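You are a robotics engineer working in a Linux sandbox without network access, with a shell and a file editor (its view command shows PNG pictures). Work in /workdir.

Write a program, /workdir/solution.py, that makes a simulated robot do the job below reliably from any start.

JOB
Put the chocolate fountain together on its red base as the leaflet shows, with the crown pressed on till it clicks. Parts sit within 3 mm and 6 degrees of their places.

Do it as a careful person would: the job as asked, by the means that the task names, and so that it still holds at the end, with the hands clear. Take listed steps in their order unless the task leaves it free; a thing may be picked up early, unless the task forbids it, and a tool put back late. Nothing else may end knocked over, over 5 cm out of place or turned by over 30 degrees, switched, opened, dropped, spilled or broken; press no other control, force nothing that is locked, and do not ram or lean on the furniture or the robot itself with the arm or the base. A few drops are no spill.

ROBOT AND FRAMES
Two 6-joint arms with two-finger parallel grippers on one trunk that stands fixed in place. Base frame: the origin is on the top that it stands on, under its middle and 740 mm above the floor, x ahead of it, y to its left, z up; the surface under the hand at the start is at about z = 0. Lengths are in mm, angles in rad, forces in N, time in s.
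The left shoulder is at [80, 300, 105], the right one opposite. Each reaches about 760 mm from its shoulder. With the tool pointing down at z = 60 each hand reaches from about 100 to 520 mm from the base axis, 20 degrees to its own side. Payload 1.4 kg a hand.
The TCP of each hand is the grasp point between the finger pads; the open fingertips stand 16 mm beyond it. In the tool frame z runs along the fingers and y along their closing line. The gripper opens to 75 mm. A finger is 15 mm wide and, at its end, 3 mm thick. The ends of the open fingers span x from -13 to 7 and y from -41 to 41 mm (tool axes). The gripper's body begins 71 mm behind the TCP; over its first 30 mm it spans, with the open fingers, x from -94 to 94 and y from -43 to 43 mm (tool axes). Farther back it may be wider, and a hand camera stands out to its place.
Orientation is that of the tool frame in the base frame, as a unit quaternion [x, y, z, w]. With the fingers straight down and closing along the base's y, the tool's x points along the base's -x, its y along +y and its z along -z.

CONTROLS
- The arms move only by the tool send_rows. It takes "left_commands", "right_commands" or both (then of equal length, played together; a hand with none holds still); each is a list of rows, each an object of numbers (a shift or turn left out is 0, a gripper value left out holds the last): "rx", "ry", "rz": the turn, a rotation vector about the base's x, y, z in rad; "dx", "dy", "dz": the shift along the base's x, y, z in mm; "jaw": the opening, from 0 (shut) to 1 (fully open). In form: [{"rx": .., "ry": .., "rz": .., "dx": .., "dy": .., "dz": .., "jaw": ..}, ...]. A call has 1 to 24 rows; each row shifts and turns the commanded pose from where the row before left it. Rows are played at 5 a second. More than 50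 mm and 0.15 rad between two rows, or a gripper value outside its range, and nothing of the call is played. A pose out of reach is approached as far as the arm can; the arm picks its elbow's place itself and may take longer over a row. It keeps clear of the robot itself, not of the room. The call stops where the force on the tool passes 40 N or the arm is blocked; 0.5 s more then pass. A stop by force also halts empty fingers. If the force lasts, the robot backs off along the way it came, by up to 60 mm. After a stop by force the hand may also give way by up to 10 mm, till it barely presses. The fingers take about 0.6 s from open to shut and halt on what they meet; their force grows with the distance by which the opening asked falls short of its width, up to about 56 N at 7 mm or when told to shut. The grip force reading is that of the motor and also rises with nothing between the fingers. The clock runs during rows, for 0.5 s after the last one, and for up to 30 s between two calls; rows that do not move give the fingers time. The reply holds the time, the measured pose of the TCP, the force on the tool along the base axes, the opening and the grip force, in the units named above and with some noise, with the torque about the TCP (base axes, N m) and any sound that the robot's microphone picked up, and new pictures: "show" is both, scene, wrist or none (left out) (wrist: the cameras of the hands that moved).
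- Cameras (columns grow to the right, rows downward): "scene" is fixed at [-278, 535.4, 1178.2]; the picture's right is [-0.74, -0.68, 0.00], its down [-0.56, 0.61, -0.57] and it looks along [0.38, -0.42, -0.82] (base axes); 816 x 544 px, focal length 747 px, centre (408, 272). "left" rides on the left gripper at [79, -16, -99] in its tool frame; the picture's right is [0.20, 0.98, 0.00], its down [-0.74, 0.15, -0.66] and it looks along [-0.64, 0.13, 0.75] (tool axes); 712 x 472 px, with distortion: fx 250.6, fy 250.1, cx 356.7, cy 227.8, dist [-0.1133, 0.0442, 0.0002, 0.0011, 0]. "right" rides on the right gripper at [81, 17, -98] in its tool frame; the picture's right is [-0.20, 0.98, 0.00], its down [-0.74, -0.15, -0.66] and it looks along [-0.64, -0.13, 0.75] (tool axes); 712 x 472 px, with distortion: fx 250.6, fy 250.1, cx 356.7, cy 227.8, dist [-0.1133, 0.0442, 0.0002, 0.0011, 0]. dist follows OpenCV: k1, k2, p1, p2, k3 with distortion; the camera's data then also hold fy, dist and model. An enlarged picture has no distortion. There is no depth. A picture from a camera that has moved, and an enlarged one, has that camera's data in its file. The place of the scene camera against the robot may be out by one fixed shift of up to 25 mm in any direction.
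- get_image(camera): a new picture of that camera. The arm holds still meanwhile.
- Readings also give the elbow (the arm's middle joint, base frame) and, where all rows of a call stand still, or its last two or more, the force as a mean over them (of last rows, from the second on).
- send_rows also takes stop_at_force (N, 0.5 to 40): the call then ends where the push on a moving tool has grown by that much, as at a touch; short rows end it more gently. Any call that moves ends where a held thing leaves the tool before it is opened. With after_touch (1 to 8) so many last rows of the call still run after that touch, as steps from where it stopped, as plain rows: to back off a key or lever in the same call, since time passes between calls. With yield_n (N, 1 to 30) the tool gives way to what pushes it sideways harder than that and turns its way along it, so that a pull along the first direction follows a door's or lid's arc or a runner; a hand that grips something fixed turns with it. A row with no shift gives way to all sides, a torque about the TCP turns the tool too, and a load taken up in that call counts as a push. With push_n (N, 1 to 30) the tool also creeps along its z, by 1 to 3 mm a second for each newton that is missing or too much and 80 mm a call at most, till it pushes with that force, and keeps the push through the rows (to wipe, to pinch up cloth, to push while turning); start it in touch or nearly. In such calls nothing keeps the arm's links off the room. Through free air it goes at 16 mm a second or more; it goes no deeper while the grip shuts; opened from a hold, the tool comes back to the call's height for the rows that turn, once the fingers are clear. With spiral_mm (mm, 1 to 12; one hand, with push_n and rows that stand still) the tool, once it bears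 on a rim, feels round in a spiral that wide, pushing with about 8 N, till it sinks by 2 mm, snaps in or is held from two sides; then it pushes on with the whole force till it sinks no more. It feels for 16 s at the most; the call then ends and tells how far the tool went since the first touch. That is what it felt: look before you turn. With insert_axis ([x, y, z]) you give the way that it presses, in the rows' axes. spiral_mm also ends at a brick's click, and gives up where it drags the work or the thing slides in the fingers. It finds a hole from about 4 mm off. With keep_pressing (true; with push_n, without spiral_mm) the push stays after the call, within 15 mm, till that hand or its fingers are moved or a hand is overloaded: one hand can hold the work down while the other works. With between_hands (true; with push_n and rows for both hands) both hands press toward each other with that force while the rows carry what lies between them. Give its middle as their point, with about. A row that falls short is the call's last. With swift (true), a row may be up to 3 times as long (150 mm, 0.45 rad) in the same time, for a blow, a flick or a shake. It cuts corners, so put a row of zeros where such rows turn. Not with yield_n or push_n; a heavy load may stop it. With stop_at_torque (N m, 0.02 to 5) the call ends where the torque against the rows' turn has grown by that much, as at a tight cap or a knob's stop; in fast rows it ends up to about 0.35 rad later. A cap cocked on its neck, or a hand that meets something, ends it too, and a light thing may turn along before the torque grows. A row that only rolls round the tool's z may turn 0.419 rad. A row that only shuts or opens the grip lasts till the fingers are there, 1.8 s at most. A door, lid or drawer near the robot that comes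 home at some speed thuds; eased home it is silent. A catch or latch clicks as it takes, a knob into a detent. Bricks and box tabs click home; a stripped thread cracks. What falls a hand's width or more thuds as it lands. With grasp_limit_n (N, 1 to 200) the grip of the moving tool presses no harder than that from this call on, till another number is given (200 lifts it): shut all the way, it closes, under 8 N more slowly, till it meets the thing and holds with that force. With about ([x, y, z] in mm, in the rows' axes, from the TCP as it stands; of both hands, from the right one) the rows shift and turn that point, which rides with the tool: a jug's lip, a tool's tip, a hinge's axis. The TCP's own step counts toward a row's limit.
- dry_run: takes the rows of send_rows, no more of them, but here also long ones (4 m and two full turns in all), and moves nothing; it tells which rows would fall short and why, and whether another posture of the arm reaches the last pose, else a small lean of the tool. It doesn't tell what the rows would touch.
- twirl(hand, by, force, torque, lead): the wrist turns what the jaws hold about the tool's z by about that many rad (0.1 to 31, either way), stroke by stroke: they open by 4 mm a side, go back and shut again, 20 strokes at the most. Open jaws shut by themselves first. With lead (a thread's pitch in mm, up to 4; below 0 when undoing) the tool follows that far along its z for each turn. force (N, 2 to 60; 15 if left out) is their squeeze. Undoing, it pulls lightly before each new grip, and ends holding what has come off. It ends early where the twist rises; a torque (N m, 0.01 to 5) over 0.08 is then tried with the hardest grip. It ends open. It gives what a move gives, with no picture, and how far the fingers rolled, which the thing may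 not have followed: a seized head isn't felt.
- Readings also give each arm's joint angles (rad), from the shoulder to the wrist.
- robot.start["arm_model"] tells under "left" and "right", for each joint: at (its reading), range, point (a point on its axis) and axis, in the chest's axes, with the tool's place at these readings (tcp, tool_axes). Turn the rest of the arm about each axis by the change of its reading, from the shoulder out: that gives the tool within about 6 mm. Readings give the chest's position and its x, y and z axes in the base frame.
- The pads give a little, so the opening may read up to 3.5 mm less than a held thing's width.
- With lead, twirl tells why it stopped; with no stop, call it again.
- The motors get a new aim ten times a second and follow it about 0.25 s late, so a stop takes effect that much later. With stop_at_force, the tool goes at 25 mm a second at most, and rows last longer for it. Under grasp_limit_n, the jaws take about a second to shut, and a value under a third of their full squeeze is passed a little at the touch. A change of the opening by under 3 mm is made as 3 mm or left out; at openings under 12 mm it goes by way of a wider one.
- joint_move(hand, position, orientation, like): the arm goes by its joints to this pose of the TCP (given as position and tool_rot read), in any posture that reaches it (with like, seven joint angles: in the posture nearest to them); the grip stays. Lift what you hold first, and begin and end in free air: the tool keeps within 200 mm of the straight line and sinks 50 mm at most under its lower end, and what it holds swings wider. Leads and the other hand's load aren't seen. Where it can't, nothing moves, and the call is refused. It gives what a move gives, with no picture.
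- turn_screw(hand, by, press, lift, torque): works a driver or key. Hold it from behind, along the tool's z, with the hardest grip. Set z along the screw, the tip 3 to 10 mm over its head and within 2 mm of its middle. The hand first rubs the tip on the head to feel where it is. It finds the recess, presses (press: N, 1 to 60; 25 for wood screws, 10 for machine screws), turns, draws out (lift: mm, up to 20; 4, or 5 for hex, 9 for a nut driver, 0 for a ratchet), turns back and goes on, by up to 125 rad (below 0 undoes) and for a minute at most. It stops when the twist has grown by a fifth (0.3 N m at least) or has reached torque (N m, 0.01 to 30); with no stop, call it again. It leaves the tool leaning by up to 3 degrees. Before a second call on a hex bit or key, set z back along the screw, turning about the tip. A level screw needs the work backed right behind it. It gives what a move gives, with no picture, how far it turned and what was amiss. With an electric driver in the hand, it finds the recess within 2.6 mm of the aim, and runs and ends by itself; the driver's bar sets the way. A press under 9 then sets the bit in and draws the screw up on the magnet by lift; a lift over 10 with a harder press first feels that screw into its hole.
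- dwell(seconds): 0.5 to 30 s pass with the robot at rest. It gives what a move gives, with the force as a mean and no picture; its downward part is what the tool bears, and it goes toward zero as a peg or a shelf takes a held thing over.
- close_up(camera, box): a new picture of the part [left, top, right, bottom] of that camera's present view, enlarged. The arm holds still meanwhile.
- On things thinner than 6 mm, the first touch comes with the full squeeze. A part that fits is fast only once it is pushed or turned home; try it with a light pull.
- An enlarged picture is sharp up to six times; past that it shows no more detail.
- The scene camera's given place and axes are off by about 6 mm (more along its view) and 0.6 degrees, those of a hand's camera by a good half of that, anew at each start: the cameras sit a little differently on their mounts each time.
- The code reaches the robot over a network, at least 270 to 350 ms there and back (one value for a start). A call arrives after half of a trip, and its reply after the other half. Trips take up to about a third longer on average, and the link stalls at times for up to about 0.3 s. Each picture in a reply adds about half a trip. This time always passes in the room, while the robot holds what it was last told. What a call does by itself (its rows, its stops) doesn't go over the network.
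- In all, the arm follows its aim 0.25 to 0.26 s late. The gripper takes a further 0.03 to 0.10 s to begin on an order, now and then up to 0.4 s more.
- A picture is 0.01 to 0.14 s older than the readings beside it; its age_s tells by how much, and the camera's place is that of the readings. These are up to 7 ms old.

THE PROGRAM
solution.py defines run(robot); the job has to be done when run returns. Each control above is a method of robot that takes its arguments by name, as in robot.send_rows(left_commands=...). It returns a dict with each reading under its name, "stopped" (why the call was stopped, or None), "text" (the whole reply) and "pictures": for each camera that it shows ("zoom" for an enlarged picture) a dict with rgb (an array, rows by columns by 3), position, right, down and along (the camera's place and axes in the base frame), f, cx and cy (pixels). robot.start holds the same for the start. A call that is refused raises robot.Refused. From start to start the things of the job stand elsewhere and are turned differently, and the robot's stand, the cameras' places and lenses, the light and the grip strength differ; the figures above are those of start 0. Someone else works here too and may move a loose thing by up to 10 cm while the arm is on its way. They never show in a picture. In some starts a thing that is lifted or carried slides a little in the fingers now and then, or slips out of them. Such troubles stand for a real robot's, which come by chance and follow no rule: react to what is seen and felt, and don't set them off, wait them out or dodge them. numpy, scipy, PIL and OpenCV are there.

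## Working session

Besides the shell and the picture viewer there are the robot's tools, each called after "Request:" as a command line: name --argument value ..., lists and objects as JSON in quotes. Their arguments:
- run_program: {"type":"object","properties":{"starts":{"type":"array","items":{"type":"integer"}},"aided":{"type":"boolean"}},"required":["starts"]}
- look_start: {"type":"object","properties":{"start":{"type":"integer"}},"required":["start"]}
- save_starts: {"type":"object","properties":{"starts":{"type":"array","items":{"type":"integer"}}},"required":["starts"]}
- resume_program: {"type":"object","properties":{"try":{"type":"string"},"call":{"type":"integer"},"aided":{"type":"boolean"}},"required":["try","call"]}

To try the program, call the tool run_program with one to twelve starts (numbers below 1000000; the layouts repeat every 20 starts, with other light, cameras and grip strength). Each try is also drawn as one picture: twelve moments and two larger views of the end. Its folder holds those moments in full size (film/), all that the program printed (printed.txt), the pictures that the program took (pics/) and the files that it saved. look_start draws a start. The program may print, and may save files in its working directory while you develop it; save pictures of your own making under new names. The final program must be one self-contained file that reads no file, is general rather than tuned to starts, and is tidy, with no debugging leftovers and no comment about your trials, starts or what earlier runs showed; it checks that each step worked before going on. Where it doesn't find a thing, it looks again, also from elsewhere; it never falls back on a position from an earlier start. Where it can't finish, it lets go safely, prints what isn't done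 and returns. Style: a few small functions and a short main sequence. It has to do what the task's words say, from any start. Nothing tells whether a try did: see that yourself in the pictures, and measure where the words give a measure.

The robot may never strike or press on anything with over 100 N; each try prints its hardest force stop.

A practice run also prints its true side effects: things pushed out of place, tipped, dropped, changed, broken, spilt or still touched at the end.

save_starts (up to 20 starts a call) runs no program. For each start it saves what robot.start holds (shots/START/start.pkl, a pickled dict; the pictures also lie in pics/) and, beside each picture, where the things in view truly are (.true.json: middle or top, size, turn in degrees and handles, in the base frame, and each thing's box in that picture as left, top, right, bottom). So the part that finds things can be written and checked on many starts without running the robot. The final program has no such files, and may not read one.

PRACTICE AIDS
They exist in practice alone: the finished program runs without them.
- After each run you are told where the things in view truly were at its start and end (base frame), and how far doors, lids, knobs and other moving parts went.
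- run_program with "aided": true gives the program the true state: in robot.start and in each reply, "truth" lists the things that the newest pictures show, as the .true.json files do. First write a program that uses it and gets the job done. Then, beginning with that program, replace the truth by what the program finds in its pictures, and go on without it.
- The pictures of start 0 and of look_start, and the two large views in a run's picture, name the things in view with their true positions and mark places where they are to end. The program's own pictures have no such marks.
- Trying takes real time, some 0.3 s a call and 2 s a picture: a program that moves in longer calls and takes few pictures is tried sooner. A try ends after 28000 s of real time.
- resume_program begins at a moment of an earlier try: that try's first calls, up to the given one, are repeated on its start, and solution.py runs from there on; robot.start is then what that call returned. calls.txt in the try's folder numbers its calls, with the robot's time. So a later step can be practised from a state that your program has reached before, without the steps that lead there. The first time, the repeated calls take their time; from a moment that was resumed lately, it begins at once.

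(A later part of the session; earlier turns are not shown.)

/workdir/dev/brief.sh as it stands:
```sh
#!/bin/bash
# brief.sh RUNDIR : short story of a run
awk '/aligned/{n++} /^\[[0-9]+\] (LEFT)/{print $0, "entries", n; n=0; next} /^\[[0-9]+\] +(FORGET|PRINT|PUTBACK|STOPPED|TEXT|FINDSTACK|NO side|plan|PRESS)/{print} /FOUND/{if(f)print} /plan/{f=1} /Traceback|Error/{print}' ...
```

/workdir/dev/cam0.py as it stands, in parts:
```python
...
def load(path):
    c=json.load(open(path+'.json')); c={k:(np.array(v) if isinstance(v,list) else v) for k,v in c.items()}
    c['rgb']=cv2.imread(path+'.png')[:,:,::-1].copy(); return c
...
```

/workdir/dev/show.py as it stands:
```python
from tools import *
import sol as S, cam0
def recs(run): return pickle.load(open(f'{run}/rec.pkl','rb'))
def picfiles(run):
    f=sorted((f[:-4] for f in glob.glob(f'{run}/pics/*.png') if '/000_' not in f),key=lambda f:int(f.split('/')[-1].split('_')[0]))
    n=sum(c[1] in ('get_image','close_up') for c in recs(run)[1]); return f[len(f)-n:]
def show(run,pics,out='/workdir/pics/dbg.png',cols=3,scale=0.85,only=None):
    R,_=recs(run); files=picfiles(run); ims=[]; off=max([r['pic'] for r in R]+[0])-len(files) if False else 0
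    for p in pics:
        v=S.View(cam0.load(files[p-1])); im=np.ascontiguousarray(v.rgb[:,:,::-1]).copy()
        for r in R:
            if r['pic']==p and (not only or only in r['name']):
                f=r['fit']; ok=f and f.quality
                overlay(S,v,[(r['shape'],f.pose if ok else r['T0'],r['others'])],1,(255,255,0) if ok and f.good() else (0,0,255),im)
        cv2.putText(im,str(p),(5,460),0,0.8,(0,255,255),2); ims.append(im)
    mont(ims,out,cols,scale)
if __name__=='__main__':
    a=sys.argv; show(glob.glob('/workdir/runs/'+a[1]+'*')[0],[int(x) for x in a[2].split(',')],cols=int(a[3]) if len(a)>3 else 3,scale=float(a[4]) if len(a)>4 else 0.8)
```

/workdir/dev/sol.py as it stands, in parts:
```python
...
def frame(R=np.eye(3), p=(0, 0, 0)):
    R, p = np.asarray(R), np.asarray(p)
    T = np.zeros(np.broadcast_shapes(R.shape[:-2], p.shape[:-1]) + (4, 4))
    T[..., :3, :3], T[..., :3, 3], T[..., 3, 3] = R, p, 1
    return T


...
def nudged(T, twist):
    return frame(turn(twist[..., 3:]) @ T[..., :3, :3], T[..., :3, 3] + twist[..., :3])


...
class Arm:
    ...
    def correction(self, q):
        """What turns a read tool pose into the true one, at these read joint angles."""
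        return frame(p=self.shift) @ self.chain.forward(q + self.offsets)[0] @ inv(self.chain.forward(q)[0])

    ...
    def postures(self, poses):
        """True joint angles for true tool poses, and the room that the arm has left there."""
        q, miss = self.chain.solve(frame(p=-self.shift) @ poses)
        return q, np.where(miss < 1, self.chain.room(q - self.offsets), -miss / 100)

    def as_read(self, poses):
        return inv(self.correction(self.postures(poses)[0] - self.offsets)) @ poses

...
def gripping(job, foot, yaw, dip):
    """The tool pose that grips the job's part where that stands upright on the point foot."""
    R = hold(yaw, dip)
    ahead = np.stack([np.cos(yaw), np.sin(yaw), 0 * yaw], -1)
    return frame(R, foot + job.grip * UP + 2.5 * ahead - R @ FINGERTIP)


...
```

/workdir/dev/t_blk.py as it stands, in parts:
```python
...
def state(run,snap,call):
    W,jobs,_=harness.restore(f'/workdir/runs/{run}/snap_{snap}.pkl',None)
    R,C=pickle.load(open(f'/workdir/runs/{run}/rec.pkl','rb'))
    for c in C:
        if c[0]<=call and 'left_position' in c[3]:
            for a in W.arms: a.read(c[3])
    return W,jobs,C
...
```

```bash
cd /workdir/runs; ls 017_start204; ls 017_start204/film | head -20; head -c 1500 017_start204/printed.txt; ls 017_start204/*.json 2>/dev/null
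```

```text
calls.txt
film
film.png
log.txt
pics
printed.txt
rec.pkl
snap_1.pkl
snap_2.pkl
snap_3.pkl
snap_4.pkl
snap_5.pkl
snap_6.pkl
snap_7.pkl
snap_8.pkl
snap_9.pkl
solution.py
00_0s.png
01_41s.png
02_82s.png
03_119s.png
04_169s.png
05_241s.png
06_303s.png
07_423s.png
08_590s.png
09_726s.png
10_850s.png
11_966s.png
[628] The fountain is put together.
real 1837 cpu 94 pics 159
```

```bash
cd /workdir/dev; for r in 204 219 200 212; do echo == $r; ./brief.sh ../runs/017_start$r 170 | grep -v plan; done
```

```text
== 204
[95] LEFT basin True rel [ 0.3  0.4 69.4] tilt [-0. -0.] world [306.5 -48.7  69.6] [0.1 0.1] entries 1
[149] LEFT auger True rel [-0.1  0.  90.2] tilt [0.  0.1] world [306.6 -48.7  90.5] [ 0. -0.] entries 1
[232] LEFT tower True rel [ 0.3  0.2 74. ] tilt [ 0.5 -0. ] world [306.4 -48.3  74.5] [-0.1  0.3] entries 2
[291] LEFT large tier True rel [-0.1  0.5 47.1] tilt [ 0.1 -0. ] world [307.4 -49.3 121.1] [0.1 0. ] entries 1
[359] LEFT first sleeve True rel [ 0.  -0.2 80.8] tilt [ 0.2 -0.3] world [307.4 -48.6 154.8] [0.  0.1] entries 1
[422] LEFT middle tier True rel [ 0.  -0.5 92.9] tilt [ 0.1 -0.1] world [307.6 -48.5 166.8] [ 0.1 -0.1] entries 1
[483] LEFT second sleeve True rel [ -0.3   0.2 127.1] tilt [ 0.2 -0.3] world [308.3 -49.  201. ] [-0.1 -0.2] entries 1
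[553] LEFT small tier True rel [  0.8   0.4 139.1] tilt [ 0.2 -0.2] world [307.1 -51.6 212.9] [0.2 0.2] entries 1
[617] TEXT heard: snap
[619]   PRESS None h 174.8 off [-3.3 -0.1] tilt [ 0.7 -0.3] lag [8.4 3.9 3. ] F [-1.2  1.3 -5.9]
[623] LEFT crown True rel [  0.3  -0.6 175.5] tilt [ 0.2 -0.1] world [307.2 -50.2 249.3] [0.2 0.4] entries 1
[628] PRINT The fountain is put together.
== 219
[93] LEFT basin True rel [-0.1 -0.5 69.6] tilt [-0.1 -0.1] world [291.7 -45.   69.7] [ 0.4 -0. ] entries 1
[158] LEFT auger True rel [ 0.1 -0.4 90.4] tilt [-0.2 -0.1] world [291.1 -44.7  90.8] [ 0.4 -0.3] entries 1
[238] LEFT tower True rel [-0.5 -1.3 74.1] tilt [-0.  -0.1] world [292.1 -44.3  74.6] [ 0.3 -0. ] entries 2
[299] LEFT large tier True rel [-0.1  0.7 47. ] tilt [ 0.1 -0.1] world [294.1 -46.  121.4] [ 0.3 -0.2] entries 1
[373] LEFT first sleeve True rel [-0.9 -0.7 80.9] tilt [-0.3  0.6] world [295.4 -45.5 155.3] [ 1. -1.] entries 1
[437] LEFT middle tier True rel [-0.6  0.2 92.9] tilt [ 0.1 -0.1] world [294.8 -45.4 167.2] [ 0.3 -0.4] entries 1
[508] LEFT second sleeve True rel [ -0.5   0.3 126.9] tilt [ 0.1 -0.5] world [294.8 -46.  201.2] [ 0.2 -0.2] entries 1
[566] LEFT small tier True rel [ -0.3   0.8 139. ] tilt [-0.  -0.3] world [295.7 -46.9 213.1] [0.5 0. ] entries 1
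[624] TEXT heard: snap
[626]   PRESS None h 175.8 off [-9.6 -1.5] tilt [1.7 0.3] lag [ 5.7 -2.   4.9] F [ 1.1 -0.5  1.6]
[630] LEFT crown True rel [ -0.    0.2 175.3] tilt [-0. -0.] world [294.8 -45.1 249.4] [0.4 0.1] entries 1
[635] PRINT The fountain is put together.
== 200
[96] LEFT basin True rel [ 0.6  0.6 69.4] tilt [ 0.  -0.1] world [291.1 -54.2  69.5] [0.2 0. ] entries 1
[150] LEFT auger True rel [-0.1 -0.  90.3] tilt [-0.3  0. ] world [290.6 -54.8  90.8] [ 0.4 -0.4] entries 1
[234] LEFT tower True rel [-0.4  0.2 74. ] tilt [0.1 0. ] world [290.3 -54.9  74.5] [ 0.1 -0.1] entries 2
[297] LEFT large tier True rel [-0.5  0.3 47. ] tilt [ 0.1 -0.1] world [291.8 -55.7 121.5] [ 0.2 -0.2] entries 1
[367] LEFT first sleeve True rel [-0.  -0.9 80.9] tilt [-0.3  0.5] world [291.7 -54.7 155.3] [ 0.7 -0.9] entries 1
[430] LEFT middle tier True rel [-0.1 -0.7 93.1] tilt [ 0.1 -0. ] world [291.3 -54.  167.5] [ 0.2 -0.4] entries 1
[493] LEFT second sleeve True rel [ -0.4   0.1 127. ] tilt [-0.2  0.4] world [292.8 -54.5 201.3] [ 0.5 -1. ] entries 1
[550] LEFT small tier True rel [  0.6   0.1 138.9] tilt [ 0.2 -0.1] world [292.5 -54.8 213. ] [ 0.3 -0.1] entries 1
[605] TEXT heard: snap
[607]   PRESS None h 174.8 off [-8.1 -0.9] tilt [1.4 0.2] lag [6.5 3.7 4.6] F [3.4 0.4 6.1]
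[611] LEFT crown True rel [  0.3  -0.  175.2] tilt [0.2 0. ] world [292.5 -54.5 249.1] [0.2 0.1] entries 1
[616] PRINT The fountain is put together.
== 212
[99] LEFT basin True rel [ 0.2 -0.2 69.4] tilt [ 0.  -0.2] world [292.1 -52.8  69.6] [0.4 0.2] entries 1
[160] LEFT auger True rel [-0.1 -0.4 90.3] tilt [-0.1  0. ] world [292.3 -52.5  90.6] [ 0.3 -0.1] entries 1
[252] LEFT tower True rel [-0.3 -1.  74.1] tilt [ 0.2 -0.1] world [292.2 -52.1  74.6] [0.2 0.1] entries 2
[318] LEFT large tier True rel [-0.1  0.5 47.1] tilt [ 0.1 -0. ] world [294.3 -52.7 121.4] [ 0.3 -0.1] entries 1
[392] LEFT first sleeve True rel [-1.  -0.  80.7] tilt [ 0.1 -0.3] world [296.  -53.3 155. ] [ 0.5 -0.2] entries 1
[456] LEFT middle tier True rel [-0.6 -0.1 93. ] tilt [ 0.1 -0.1] world [296.4 -53.4 167.2] [ 0.5 -0.3] entries 1
[530] LEFT second sleeve True rel [ -0.8   0.3 126.9] tilt [ 0.3 -0.5] world [297.  -53.8 200.9] [ 0.2 -0.4] entries 1
[597] LEFT small tier True rel [ -0.6   0.4 139.2] tilt [ 0.4 -0.4] world [297.3 -52.7 212.9] [0.4 0.3] entries 1
[657] TEXT heard: snap
[659]   PRESS None h 177.0 off [-8.9 -0.2] tilt [1.5 0.3] lag [ 7.5 -5.   2.2] F [ 3.5 -0.4  5.2]
[663] LEFT crown True rel [ -0.    0.  175.6] tilt [0.4 0.1] world [296.3 -50.6 249.5] [0.4 0.2] entries 1
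[668] PRINT The fountain is put together.
```

```bash
cd /workdir/dev; ls ../runs | head -40; python3 - <<E
import pickle,glob,sys
sys.path.insert(0,'.')
import sol
for f in sorted(glob.glob('../runs/*/rec.pkl')):
    try:
        REC,CALLS=pickle.load(open(f,'rb'))
    except Exception as e:
        print(f,'ERR');continue
    t=[c for c in CALLS if c[3].get('truth')]
    if t:
        print(f,len(CALLS),len(t)); last=t[-1][3]['truth']
for x in last: print(x)
E
```

```text
002_start8
003_start8
004_start8
005_start8
006_start8
007_start20
007_start22
007_start25
007_start26
007_start29
007_start33
008_start40
008_start42
008_start45
009_start8
010_start8
011_start8
012_start8
013_start8
014_start101
014_start102
014_start105
015_start103
015_start104
015_start106
015_start107
015_start108
015_start109
015_start110
015_start111
015_start113
015_start115
015_start117
015_start122
016_start15
016_start3
017_start200
017_start202
017_start203
017_start204
../runs/009_start8/rec.pkl 139 139
../runs/011_start8/rec.pkl 209 209
../runs/012_start8/rec.pkl 653 653
{'name': 'red fountain base', 'centre': [291.0, 99.0, 54.0], 'size': [150.0, 150.0, 108.0], 'yaw': -91.0, 'tilt': 0, 'foot_top_z': [0.0, 108.0]}
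{'name': 'steel fountain basin', 'centre': [291.0, 100.0, 89.0], 'size': [168.0, 168.0, 38.0], 'yaw': 147.0, 'tilt': 0, 'foot_top_z': [70.0, 108.0]}
{'name': 'white spiral auger', 'centre': [291.0, 99.0, 173.0], 'size': [23.0, 23.0, 165.0], 'yaw': -136.0, 'tilt': 0, 'foot_top_z': [90.0, 255.0]}
{'name': 'cream fountain tower', 'centre': [291.0, 99.0, 169.0], 'size': [43.0, 43.0, 190.0], 'yaw': -166.0, 'tilt': 0, 'foot_top_z': [74.0, 264.0]}
{'name': 'large steel tier', 'centre': [291.0, 100.0, 138.0], 'size': [116.0, 116.0, 34.0], 'yaw': -92.0, 'tilt': 0, 'foot_top_z': [121.0, 155.0]}
{'name': 'middle steel tier', 'centre': [291.0, 100.0, 184.0], 'size': [96.0, 96.0, 34.0], 'yaw': -164.0, 'tilt': 0, 'foot_top_z': [167.0, 201.0]}
{'name': 'red spacer sleeve', 'centre': [291.0, 100.0, 216.0], 'size': [41.0, 41.0, 30.0], 'yaw': -124.0, 'tilt': 0, 'foot_top_z': [201.0, 231.0]}
{'name': 'small steel tier', 'centre': [291.0, 100.0, 230.0], 'size': [78.0, 78.0, 34.0], 'yaw': 100.0, 'tilt': 0, 'foot_top_z': [213.0, 247.0]}
{'name': 'cream fountain crown', 'centre': [291.0, 99.0, 265.0], 'size': [54.0, 54.0, 30.0], 'yaw': 96.0, 'tilt': 0, 'foot_top_z': [250.0, 280.0]}
{'name': 'brown tower tray', 'centre': [300.0, -175.0, 12.0], 'size': [240.0, 320.0, 23.0], 'yaw': -180.0, 'tilt': 0, 'foot_top_z': [0.0, 23.0]}
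{'name': 'fountain leaflet', 'centre': [563.0, 124.0, 133.0], 'size': [420.0, 193.0, 265.0], 'yaw': -91.0, 'tilt': 0, 'foot_top_z': [0.0, 265.0]}
{'name': 'brown basin tray', 'centre': [314.0, 393.0, 7.0], 'size': [240.0, 320.0, 14.0], 'yaw': -176.0, 'tilt': 0, 'foot_top_z': [0.0, 14.0]}
```

```bash
cd /workdir/dev; cat t_blk.py; cat t_lag.py; python3 - <<E
import pickle,sys
sys.path.insert(0,'.')
import sol
REC,CALLS=pickle.load(open('../runs/017_start215/rec.pkl','rb'))
b=[c for c in CALLS if c[3].get('stopped')]
print(len(CALLS),len(b))
print(b[0][0],b[0][2]); print(b[0][3]['text'])
import collections
print(collections.Counter(c[3]['stopped'][:60] for c in b))
E
```

```text
import pickle, numpy as np, sys, os
os.chdir('/tmp'); sys.path.insert(0,'/workdir/dev')
import harness; from harness import S
from scipy.spatial.distance import cdist
def state(run,snap,call):
    W,jobs,_=harness.restore(f'/workdir/runs/{run}/snap_{snap}.pkl',None)
    R,C=pickle.load(open(f'/workdir/runs/{run}/rec.pkl','rb'))
    for c in C:
        if c[0]<=call and 'left_position' in c[3]:
            for a in W.arms: a.read(c[3])
    return W,jobs,C
if __name__=='__main__':
  for run,snap,call in (('015_start115',1,38),('015_start106',5,416)):
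    W,jobs,C=state(run,snap,call)
    a=W.arms[1]; o=W.arms[0]
    P,r,n=S.balls(a,a.reading[None],a.q[None],75); P=P[0]; Q,s,_=S.balls(o,o.reading[None],o.q[None],75)
    g=np.linalg.norm(P[:,:2],axis=1)-r; print(run,'mast axis gap',g.min(),g.argmin(),n,P[g.argmin()],'other',(cdist(P,Q[0])-r[:,None]-s).min(), 'limits',a.chain.limits.T.round(2))
    print(a.chain.forward(a.q)[1])
    rows=[c for c in C if c[0]==call][0][2]['right_commands']; print(np.array([[r[k] for k in ('dx','dy','dz','rx','ry','rz')] for r in rows[:10]])*[1,1,1,57,57,57])
from show import *
np.set_printoptions(precision=1,suppress=True,linewidth=200)
def lags(run,side):
    R,C=recs(run); st=pickle.load(open('/workdir/shots/15/start.pkl','rb')); out=[]
    def pose(r): return S.frame(S.Rotation.from_quat(r[side+'_tool_rot']).as_matrix(),r[side+'_position'])
    aim=pose(st)
    for i,c in enumerate(C):
        if c[1]=='send_rows' and side+'_commands' in c[2]:
            rows=c[2][side+'_commands']
            for r in rows: aim=S.nudged(aim,np.array([r[k] for k in ('dx','dy','dz','rx','ry','rz')]))
            b=bool(c[3]['stopped']); l=S.twist_between(aim,pose(c[3]))
            out.append((c[0],b,l*[1,1,1,57.3,57.3,57.3],len(rows),np.array(c[3][side+'_joint angles']),max(np.linalg.norm([r[k] for k in ('dx','dy','dz')]) for r in rows[-3:]),c[3]['stopped']))
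            if b or 'out of reach' in c[3]['text']: aim=pose(c[3])
    return out
if __name__=='__main__':
  o=lags('/workdir/runs/017_start215','right')
  for x in o:
    if 50<x[0]<60 or 100<x[0]<110 or 128<x[0]<160 or 340<x[0]<385: print(x[0],'B' if x[1] else ' ',x[2],x[3],round(x[5],1),x[4][0],(x[6] or '')[:18])
1880 218
54 {'right_commands': [{'dx': 7.634132407640635, 'dy': 9.06700437848474, 'dz': -3.4248584377878046, 'rx': 0.0039024374196920154, 'ry': 0.00568928783578487, 'rz': 0.04984901452404417}, {'dx': 11.357048961449664, 'dy': 10.958803589741933, 'dz': -2.778203467101207, 'rx': 0.0006061519354463346, 'ry': -0.0064576011121886025, 'rz': 0.05082986967846651}, {'dx': 11.721373483766229, 'dy': 12.67124992692277, 'dz': -2.811131392434561, 'rx': 0.0006790608071532139, 'ry': -0.008347397333622471, 'rz': 0.05299026960942286}, {'dx': 11.585130242217758, 'dy': 14.505288129642338, 'dz': -2.991160492080894, 'rx': 0.001247941621950642, 'ry': -0.008629418274951471, 'rz': 0.056035900429469626}, {'dx': 11.052723845605271, 'dy': 16.57578689097761, 'dz': -3.1690138153638827, 'rx': 0.0019400907707991806, 'ry': -0.00879863694680037, 'rz': 0.05895562953311145}, {'dx': 10.32491363257202, 'dy': 18.650211392082497, 'dz': -3.34964720098759, 'rx': 0.002632550073271511, 'ry': -0.008926078866099347, 'rz': 0.061924334484804444}, {'dx': 9.273247873341973, 'dy': 20.795882840921365, 'dz': -3.530793830762775, 'rx': 0.0033709388615179733, 'ry': -0.008972531527555101, 'rz': 0.06486708949209645}, {'dx': 7.680058656894232, 'dy': 22.92011931929028, 'dz': -3.6933892598997318, 'rx': 0.004164167928904057, 'ry': -0.00885182299442351, 'rz': 0.06741283177754061}, {'dx': 5.747790088738043, 'dy': 24.768302388402788, 'dz': -3.829035132280069, 'rx': 0.004913123126033771, 'ry': -0.008606683418339933, 'rz': 0.06946807277921671},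 {'dx': 3.46054455459506, 'dy': 26.225784388621094, 'dz': -3.924818252221712, 'rx': 0.005599074643174393, 'ry': -0.008208304598825112, 'rz': 0.07079832482763379}, {'dx': 0.8967005399386494, 'dy': 27.168022810997854, 'dz': -3.972266360273238, 'rx': 0.006187146699442643, 'ry': -0.007660323054130752, 'rz': 0.07126520198706876}, {'dx': -1.7918033383481315, 'dy': 27.50712333359388, 'dz': -3.9673106164348155, 'rx': 0.006642943336857196, 'ry': -0.006990697381833359, 'rz': 0.07081507962650892}, {'dx': -4.430489410901146, 'dy': 27.217107609300825, 'dz': -3.90965179133741, 'rx': 0.0069440509121673575, 'ry': -0.006237842699765387, 'rz': 0.06945918773955033}, {'dx': -6.8456460633133815, 'dy': 26.3387583703435, 'dz': -3.8026330822894465, 'rx': 0.0070818571119173855, 'ry': -0.00544614011345159, 'rz': 0.06727006099558788}, {'dx': -9.058739627494106, 'dy': 24.90342530088887, 'dz': -3.6490668887095694, 'rx': 0.007072991310447592, 'ry': -0.004611920398046793, 'rz': 0.06428884106584307}, {'dx': -10.711424516677823, 'dy': 23.118129768940463, 'dz': -3.4636835442451, 'rx': 0.0069150041043194955, 'ry': -0.0038484585556019402, 'rz': 0.060809347394108766}, {'dx': -11.85225190690636, 'dy': 21.140261317106848, 'dz': -3.255610033982009, 'rx': 0.006645240492989762, 'ry': -0.003161574907342405, 'rz': 0.05698206935971211}, {'dx': -12.743469554311105, 'dy': 18.957749264248946, 'dz': -3.031202395897992, 'rx': 0.006303732023757005, 'ry': -0.0024961601131097875, 'rz': 0.05289143115478604}, {'dx': -13.103408939320616, 'dy': 16.918885624455044, 'dz': -2.8111213416857197, 'rx': 0.005917815535322025, 'ry': -0.001968434374734742, 'rz': 0.04893021450929976}, {'dx': -13.207643556685184, 'dy': 15.026523336974954, 'dz': -2.6036046553634833, 'rx': 0.005528462498562886, 'ry': -0.0015254415734460808, 'rz': 0.04521766903717647},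 {'dx': -13.1986464087326, 'dy': 13.327899869003215, 'dz': -2.41932848461326, 'rx': 0.005167855966946837, 'ry': -0.0011519135440281013, 'rz': 0.04193014617115498}, {'dx': -13.191663917603563, 'dy': 11.857096305775727, 'dz': -2.2680434102757943, 'rx': 0.00486249312365564, 'ry': -0.000836528197848997, 'rz': 0.03923032101984327}, {'dx': -13.22813412007983, 'dy': 10.702577028324894, 'dz': -2.159204790483983, 'rx': 0.0046359975898653, 'ry': -0.0005895368394572579, 'rz': 0.037282973184078194}, {'dx': -13.439127596547394, 'dy': 9.81757225433105, 'dz': -2.0967349015266734, 'rx': 0.004501071028955808, 'ry': -0.00038187001602164335, 'rz': 0.03614568200517513}]}
time: 106.1
left_position: [281.4, 107.5, 157.6]
left_tool_rot: [0.446, 0.798, -0.215, 0.343]
left_wrist_force: [0.7, 0.0, -0.5]
left_moment: [0.01, -0.06, 0.02]
left_opening: 32.9
left_grip_force: 51.0
left_joint angles: [0.552, -0.447, 0.0, 2.21, 0.614, 1.197, -0.314]
left_elbow: [-20.1, 349.1, 343.2]
right_position: [192.8, 13.8, 239.9]
right_tool_rot: [-0.287, 0.806, 0.225, 0.466]
right_wrist_force: [0.0, -0.3, -0.5]
right_moment: [-0.01, -0.02, -0.03]
right_opening: 75.0
right_grip_force: 0.0
right_joint angles: [1.361, -0.41, 0.0, 2.032, 0.506, 2.068, 0.396]
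right_elbow: [41.9, -384.1, 347.1]
right joints allow a turn about the tool's z of: [1.571, -2.443]
chest position: [0.1, 0.1, 104.9]
chest axes: [[1.0, 0.0, 0.0], [0.0, 1.0, 0.0], [0.0, 0.0, 1.0]]
stops so far: 1
stopped in row 24 (right hand): the arm was blocked; the commanded pose is now the measured one
Counter({'stopped in row 2 (right hand): the arm was blocked; the comm': 105, 'stopped in row 3 (right hand): the arm was blocked; the comm': 94, 'stopped in row 4 (right hand): the arm was blocked; the comm': 10, 'stopped in row 24 (right hand): the arm was blocked; the com': 8, 'stopped in row 7 (right hand): the arm was blocked; the comm': 1})
```

```bash
cd /workdir/dev; python3 - <<E
from t_lag import *
import t_blk
W,jobs,C=t_blk.state('017_start215',9,10000)
a=W.arms[1]
print(a.offsets*57.3,a.shift)
R,C=recs('/workdir/runs/017_start215'); st=pickle.load(open('/workdir/shots/15/start.pkl','rb'))
side='right'
def pose(r): return S.frame(S.Rotation.from_quat(r[side+'_tool_rot']).as_matrix(),r[side+'_position'])
aim=pose(st); out=[]
for c in C:
    if c[1]=='send_rows' and side+'_commands' in c[2]:
        rows=c[2][side+'_commands']; a0=aim
        for r in rows: aim=S.nudged(aim,np.array([r[k] for k in ('dx','dy','dz','rx','ry','rz')]))
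        b=bool(c[3]['stopped']); q=np.array(c[3][side+'_joint angles'])[S.JOINTS]
        true=a.correction(q)@pose(c[3])
        e=(true-aim)[:3,3]; l=(pose(c[3])-aim)[:3,3]; mv=(aim-a0)[:3,3]
        out.append((c[0],b,len(rows),*e,*l,*mv,*q))
        if b or 'out of reach' in c[3]['text']: aim=pose(c[3])
o=np.array(out); np.save('/tmp/blk.npy',o)
n=np.linalg.norm(o[:,3:6],axis=1)
for lo in range(0,70,5):
    m=(n>=lo)&(n<lo+5); print(lo,m.sum(),int(o[m,1].sum()))
m=(n>45)
u=o[:,9:12]/np.maximum(np.linalg.norm(o[:,9:12],axis=1),1e-6)[:,None]
al=(u*o[:,3:6]).sum(1)
for lo in range(-70,70,10):
    k=m&(al>=lo)&(al<lo+10); print('along',lo,k.sum(),int(o[k,1].sum()))
for x in o[(o[:,0]>340)&(o[:,0]<400)]: print(int(x[0]),'B' if x[1] else ' ',int(x[2]),x[3:6],x[6:9],x[9:12],round(np.linalg.norm(x[3:6]),1))
E
```

```text
[-1.5  0.1  0.9  9.8 -3.1 -1.8] [15.  -2.1 -5.7]
0 0 0
5 0 0
10 0 0
15 0 0
20 10 0
25 13 0
30 2 0
35 7 0
40 56 0
45 58 0
50 402 49
55 246 167
60 2 2
65 0 0
along -70 0 0
along -60 43 31
along -50 120 23
along -40 67 10
along -30 44 5
along -20 28 4
along -10 17 4
along 0 30 3
along 10 30 8
along 20 51 18
along 30 82 33
along 40 174 67
along 50 22 12
along 60 0 0
349   2 [  6.6 -28.  -45.5] [-1.  -1.3  0.2] [1.  1.5 0. ] 53.9
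350 B 4 [  5.9 -29.1 -51.9] [-1.1 -1.3 -6.7] [  0.1   0.1 -12.1] 59.8
352 B 4 [  6.1 -28.1 -50. ] [-0.8 -0.2 -4.4] [  0.2   0.  -19.6] 57.7
356   2 [  6.7 -27.9 -47.2] [-0.5 -0.3 -1.5] [0.3 0.5 5. ] 55.2
357   2 [  6.1 -28.5 -47.4] [-1.1 -0.8 -1.6] [ 1.3  0.6 -0.1] 55.6
358 B 2 [  5.7 -28.3 -52.3] [-1.4 -0.5 -6.6] [ 0.7  0.6 -0.1] 59.8
360   2 [  6.3 -28.2 -46.9] [-0.6 -0.1 -1.3] [ 0.2 -0.  -1.6] 55.0
361 B 3 [  6.  -29.6 -51.3] [-0.8 -1.2 -5.9] [ 0.5  0.1 -2.6] 59.5
363   7 [  7.2 -26.9 -45.2] [0.  0.8 0.7] [ 0.1  1.1 16.1] 53.1
366   2 [  7.9 -26.8 -46.5] [ 0.7  1.  -0.8] [-0.6 -0.7  0. ] 54.3
371 B 2 [  7.6 -27.1 -48.8] [ 0.5  0.8 -3.1] [-0.6 -0.6  1.2] 56.4
373 B 3 [  5.6 -29.7 -50.6] [-1.1 -1.2 -5.4] [ 0.4  0.  -2.3] 59.0
375   6 [  7.5 -28.  -45.4] [ 0.3 -0.4  0.3] [ 0.7  1.3 13.6] 53.9
376 B 2 [  6.2 -29.5 -49.9] [-0.6 -1.2 -4.7] [ 0.   0.  -3.8] 58.3
380 B 2 [  6.4 -28.6 -47.7] [-0.6 -0.5 -2.3] [0.2 0.4 5. ] 56.0
382 B 3 [  7.4 -27.8 -46. ] [ 0.4  0.2 -0.5] [ 0.8  0.5 -2.3] 54.3
384   4 [  6.9 -28.2 -44.5] [-0.3 -0.5  1. ] [-1.2 -0.7  8.8] 53.1
385   3 [  5.5 -31.1 -46. ] [-1.3 -2.8 -0.9] [ 2.9  2.9 -5. ] 55.8
386 B 2 [  5.7 -29.9 -51.4] [-1.3 -1.7 -6.1] [0.9 2.2 1.3] 59.7
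390   2 [  7.1 -27.4 -44.6] [0.  0.6 0.9] [-0.2 -0.4  5.6] 52.8
391   2 [  7.3 -27.7 -44.6] [0.3 0.3 0.8] [ 0.4 -0.4  0. ] 53.0
392   3 [  6.4 -28.5 -47.5] [-0.4 -0.1 -2.4] [-0.   0.  -2.2] 55.8
393 B 2 [  6.2 -29.6 -48.8] [-0.5 -0.8 -3.9] [ 0.3  0.3 -1.6] 57.4
395   6 [  6.8 -27.9 -43.6] [-0.3 -0.   1.8] [ 0.2  0.5 13.8] 52.2
396 B 3 [  6.8 -29.7 -47.9] [ 0.2 -1.  -3.2] [ 0.   0.  -7.9] 56.8
```

```bash
cd /workdir/dev; ./brief.sh ../runs/017_start215 140 | grep -v STOPPED | head -70; python3 - <<E
from t_lag import *
import t_blk
for snap in (2,4,6,9):
  W,jobs,C=t_blk.state('017_start215',snap,10000)
  a=W.arms[1]; print(snap,a.offsets*57.3,a.shift, W.arms[0].offsets*57.3,W.arms[0].shift)
  job=jobs[snap-1]
  foot=job.carrier.pose[:3,3]+job.gates[0][0]*S.UP
  aside=np.arange(-60,61,10)*S.DEG; yaws=np.arctan2(*(foot-a.chain.foot)[1::-1])+aside
  for dip in job.dips:
    P=S.gripping(job,foot,yaws,dip*S.DEG)
    e=np.linalg.norm((a.as_read(P)-P)[:,:3,3],axis=1); room=a.postures(P)[1]
    print(job.part.name,dip,e,(room*200).round())
E
```

```text
[31] plan basin left [ 42.   34.5 -61.9] [289.5 318.2   5.1]
[88] LEFT basin True rel [ 0.4  0.4 69.2] tilt [ 0.1 -0.1] world [273.8 103.4  69.5] [-0.   0.2] entries 1
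[88] plan auger right [36.  28.5 62. ] [ 356.7 -138.6    5. ]
[108] PUTBACK
[121] PRINT the right arm did not get there: stopped in row 24 (right hand): the arm was blocked; the commanded pose is now the measured one
[121] plan auger right [36.  28.8 82. ] [ 355.7 -137.7    5.3]
[173] LEFT auger True rel [ 0.1 -0.4 90.3] tilt [0.1 0. ] world [274.1 103.6  90.3] [ 0.1 -0. ] entries 1
[173] plan tower right [29.  38.9 62.1] [356.6 -61.    5.1]
[194] PUTBACK
[206] PRINT the right arm did not get there: stopped in row 24 (right hand): the arm was blocked; the commanded pose is now the measured one
[206] plan tower left [ 29.  -10.7 -62.6] [356.4 -62.4   4.8]
[314] LEFT tower True rel [ 0.8  0.1 73.6] tilt [0.1 0.1] world [273.  103.1  73.9] [ 0. -0.] entries 2
[314] plan large tier right [ 33.  -24.7  62.2] [ 239.6 -250.6    4.9]
[526] PUTBACK
[547] PRINT the large tier does not go on
[547] plan large tier right [33.  56.1 42.1] [ 241.5 -247.6    5.2]
[725] PUTBACK
[745] PRINT the large tier does not go on
[745] plan large tier left [ 33.  -51.7 -62.8] [ 243.4 -255.2    7.1]
[827] LEFT large tier True rel [ 0.2  0.3 47. ] tilt [ 0.  -0.1] world [272.3 104.  121. ] [-0.1  0. ] entries 29
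[827] plan first sleeve right [37.  45.5 62.2] [ 351.5 -219.2    4.8]
[1033] PUTBACK
[1052] PRINT the first sleeve does not go on
[1052] plan first sleeve right [ 37.  -14.2  41.6] [ 358.6 -215.4    4.4]
[1240] PUTBACK
[1257] PRINT the first sleeve does not go on
[1257] plan first sleeve right [37.  35.5 81.5] [ 359.  -217.2    4.1]
[1319] LEFT first sleeve True rel [ 0.5 -0.6 80.9] tilt [-0.  -0.1] world [278.1 100.7 155. ] [-0.2 -0.5] entries 29
[1319] plan middle tier right [37.  38.5 61.5] [239.9 -96.8   5. ]
[1522] PUTBACK
[1543] PRINT the middle tier does not go on
[1543] plan middle tier left [ 37.  -45.7 -42.5] [240.3 -98.2   4.6]
[1612] LEFT middle tier True rel [ 0.5  0.2 92.9] tilt [ 0.  -0.1] world [277.  102.2 166.7] [-0.  0.] entries 15
[1612] plan second sleeve right [41.   1.7 61.6] [ 350.7 -291.5    4.3]
[1744] LEFT second sleeve True rel [ -0.2   0.4 126.9] tilt [0.1 0.3] world [277.7  99.7 200.6] [-0.3 -0.1] entries 5
[1744] plan small tier left [ 37.   32.  -42.5] [346.1 478.9   5.1]
[1806] LEFT small tier True rel [  0.4  -0.2 139.2] tilt [-0.1 -0.1] world [276.2 101.9 212.7] [0.1 0.3] entries 1
[1806] plan crown left [ 52.   26.4 -42.8] [231.6 480.4   5.1]
[1869] TEXT heard: snap
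[1871]   PRESS None h 175.2 off [-3.   0.2] tilt [ 0.4 -0. ] lag [ 4.9  4.8 -7.9] F [-0.3 -0.4  0.2]
[1875] LEFT crown True rel [ -0.1  -0.1 175.5] tilt [-0.1 -0.2] world [275.3 102.2 249. ] [0.3 0.4] entries 1
[1880] PRINT The fountain is put together.
2 [-0.4  0.3  2.6  8.2 -2.  -0.7] [15.5 -0.6  2.2] [ 0.9 -0.9  0.7  1.9  0.8 -2.9] [-3.8  1.  -0.7]
auger 36 [43.5 46.3 48.7 50.7 52.3 53.2 53.2 52.3 50.4 47.7 44.2 40.1 35.6] [ 83. 135. 158. 187. 220. 248. 247. 244. 242. 212. 182. 157. 106.]
auger 31 [43.1 46.2 48.8 51.2 53.1 54.3 54.4 53.5 51.4 48.3 44.4 39.8 34.6] [ 99. 118. 144. 175. 212. 245. 240. 242. 240. 202. 169. 141. 121.]
4 [-0.9  0.7  0.1 10.1 -2.6 -1. ] [15.1 -2.7 -7.1] [ 1.3 -0.2 -0.   1.9  1.  -2.6] [-5.6  3.4 -1.3]
large tier 33 [47.1 48.1 49.9 51.5 52.8 53.6 53.6 52.6 50.6 47.7 44.2 40.2 37.4] [-199.   64.  123.  159.  182.  195.  199.  197.  188.  169.  138.   90. -140.]
6 [-1.7 -0.2 -0.  10.3 -1.8 -0.9] [ 13.2  -0.7 -11.7] [ 1.9  0.7 -0.8  2.   0.9 -3.7] [-4.2  3.5 -3.6]
middle tier 37 [50.2 51.1 52.2 53.3 54.  54.3 54.  52.9 51.  48.6 45.7 42.5 40.8] [-206.  -65.   92.  129.  153.  166.  170.  168.  157.  138.  105.   50. -183.]
middle tier 34 [49.9 50.8 52.  53.3 54.2 54.7 54.4 53.3 51.3 48.6 45.4 41.9 39.7] [-199.   53.  114.  150.  173.  186.  190.  188.  178.  159.  127.   76. -165.]
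9 [-1.5  0.1  0.9  9.8 -3.1 -1.8] [15.  -2.1 -5.7] [ 0.9  0.3 -0.3  1.9  0.4 -3. ] [-6.7  2.5 -2.6]
crown 52 [48.4 48.8 49.1 49.4 49.5 49.5 49.1 48.2 47.2 46.  44.8 43.7 42.7] [-180. -135.  -92.  -55.  -26.  -24.  -25.  -26.  -22.  -43.  -78. -119. -164.]
crown 47 [48.  48.6 49.2 50.7 51.1 51.2 50.8 49.8 48.1 46.  44.2 42.6 41. ] [-153. -105.  -43.  -55.   57.   77.   84.   80.   66.  -29.  -22.  -84. -137.]
crown 42 [49.  48.5 50.1 51.6 52.4 52.6 52.2 51.  49.2 46.7 43.6 41.4 39.2] [-219.  -55.  -49.   80.  106.  121.  126.  124.  113.   91.   51.  -25.  -65.]
crown 37 [48.5 49.8 50.9 52.3 53.2 53.6 53.3 52.1 50.1 47.3 43.8 39.7 38.1] [-209. -112.   80.  120.  144.  157.  163.  160.  150.  130.   97.   37. -183.]
```

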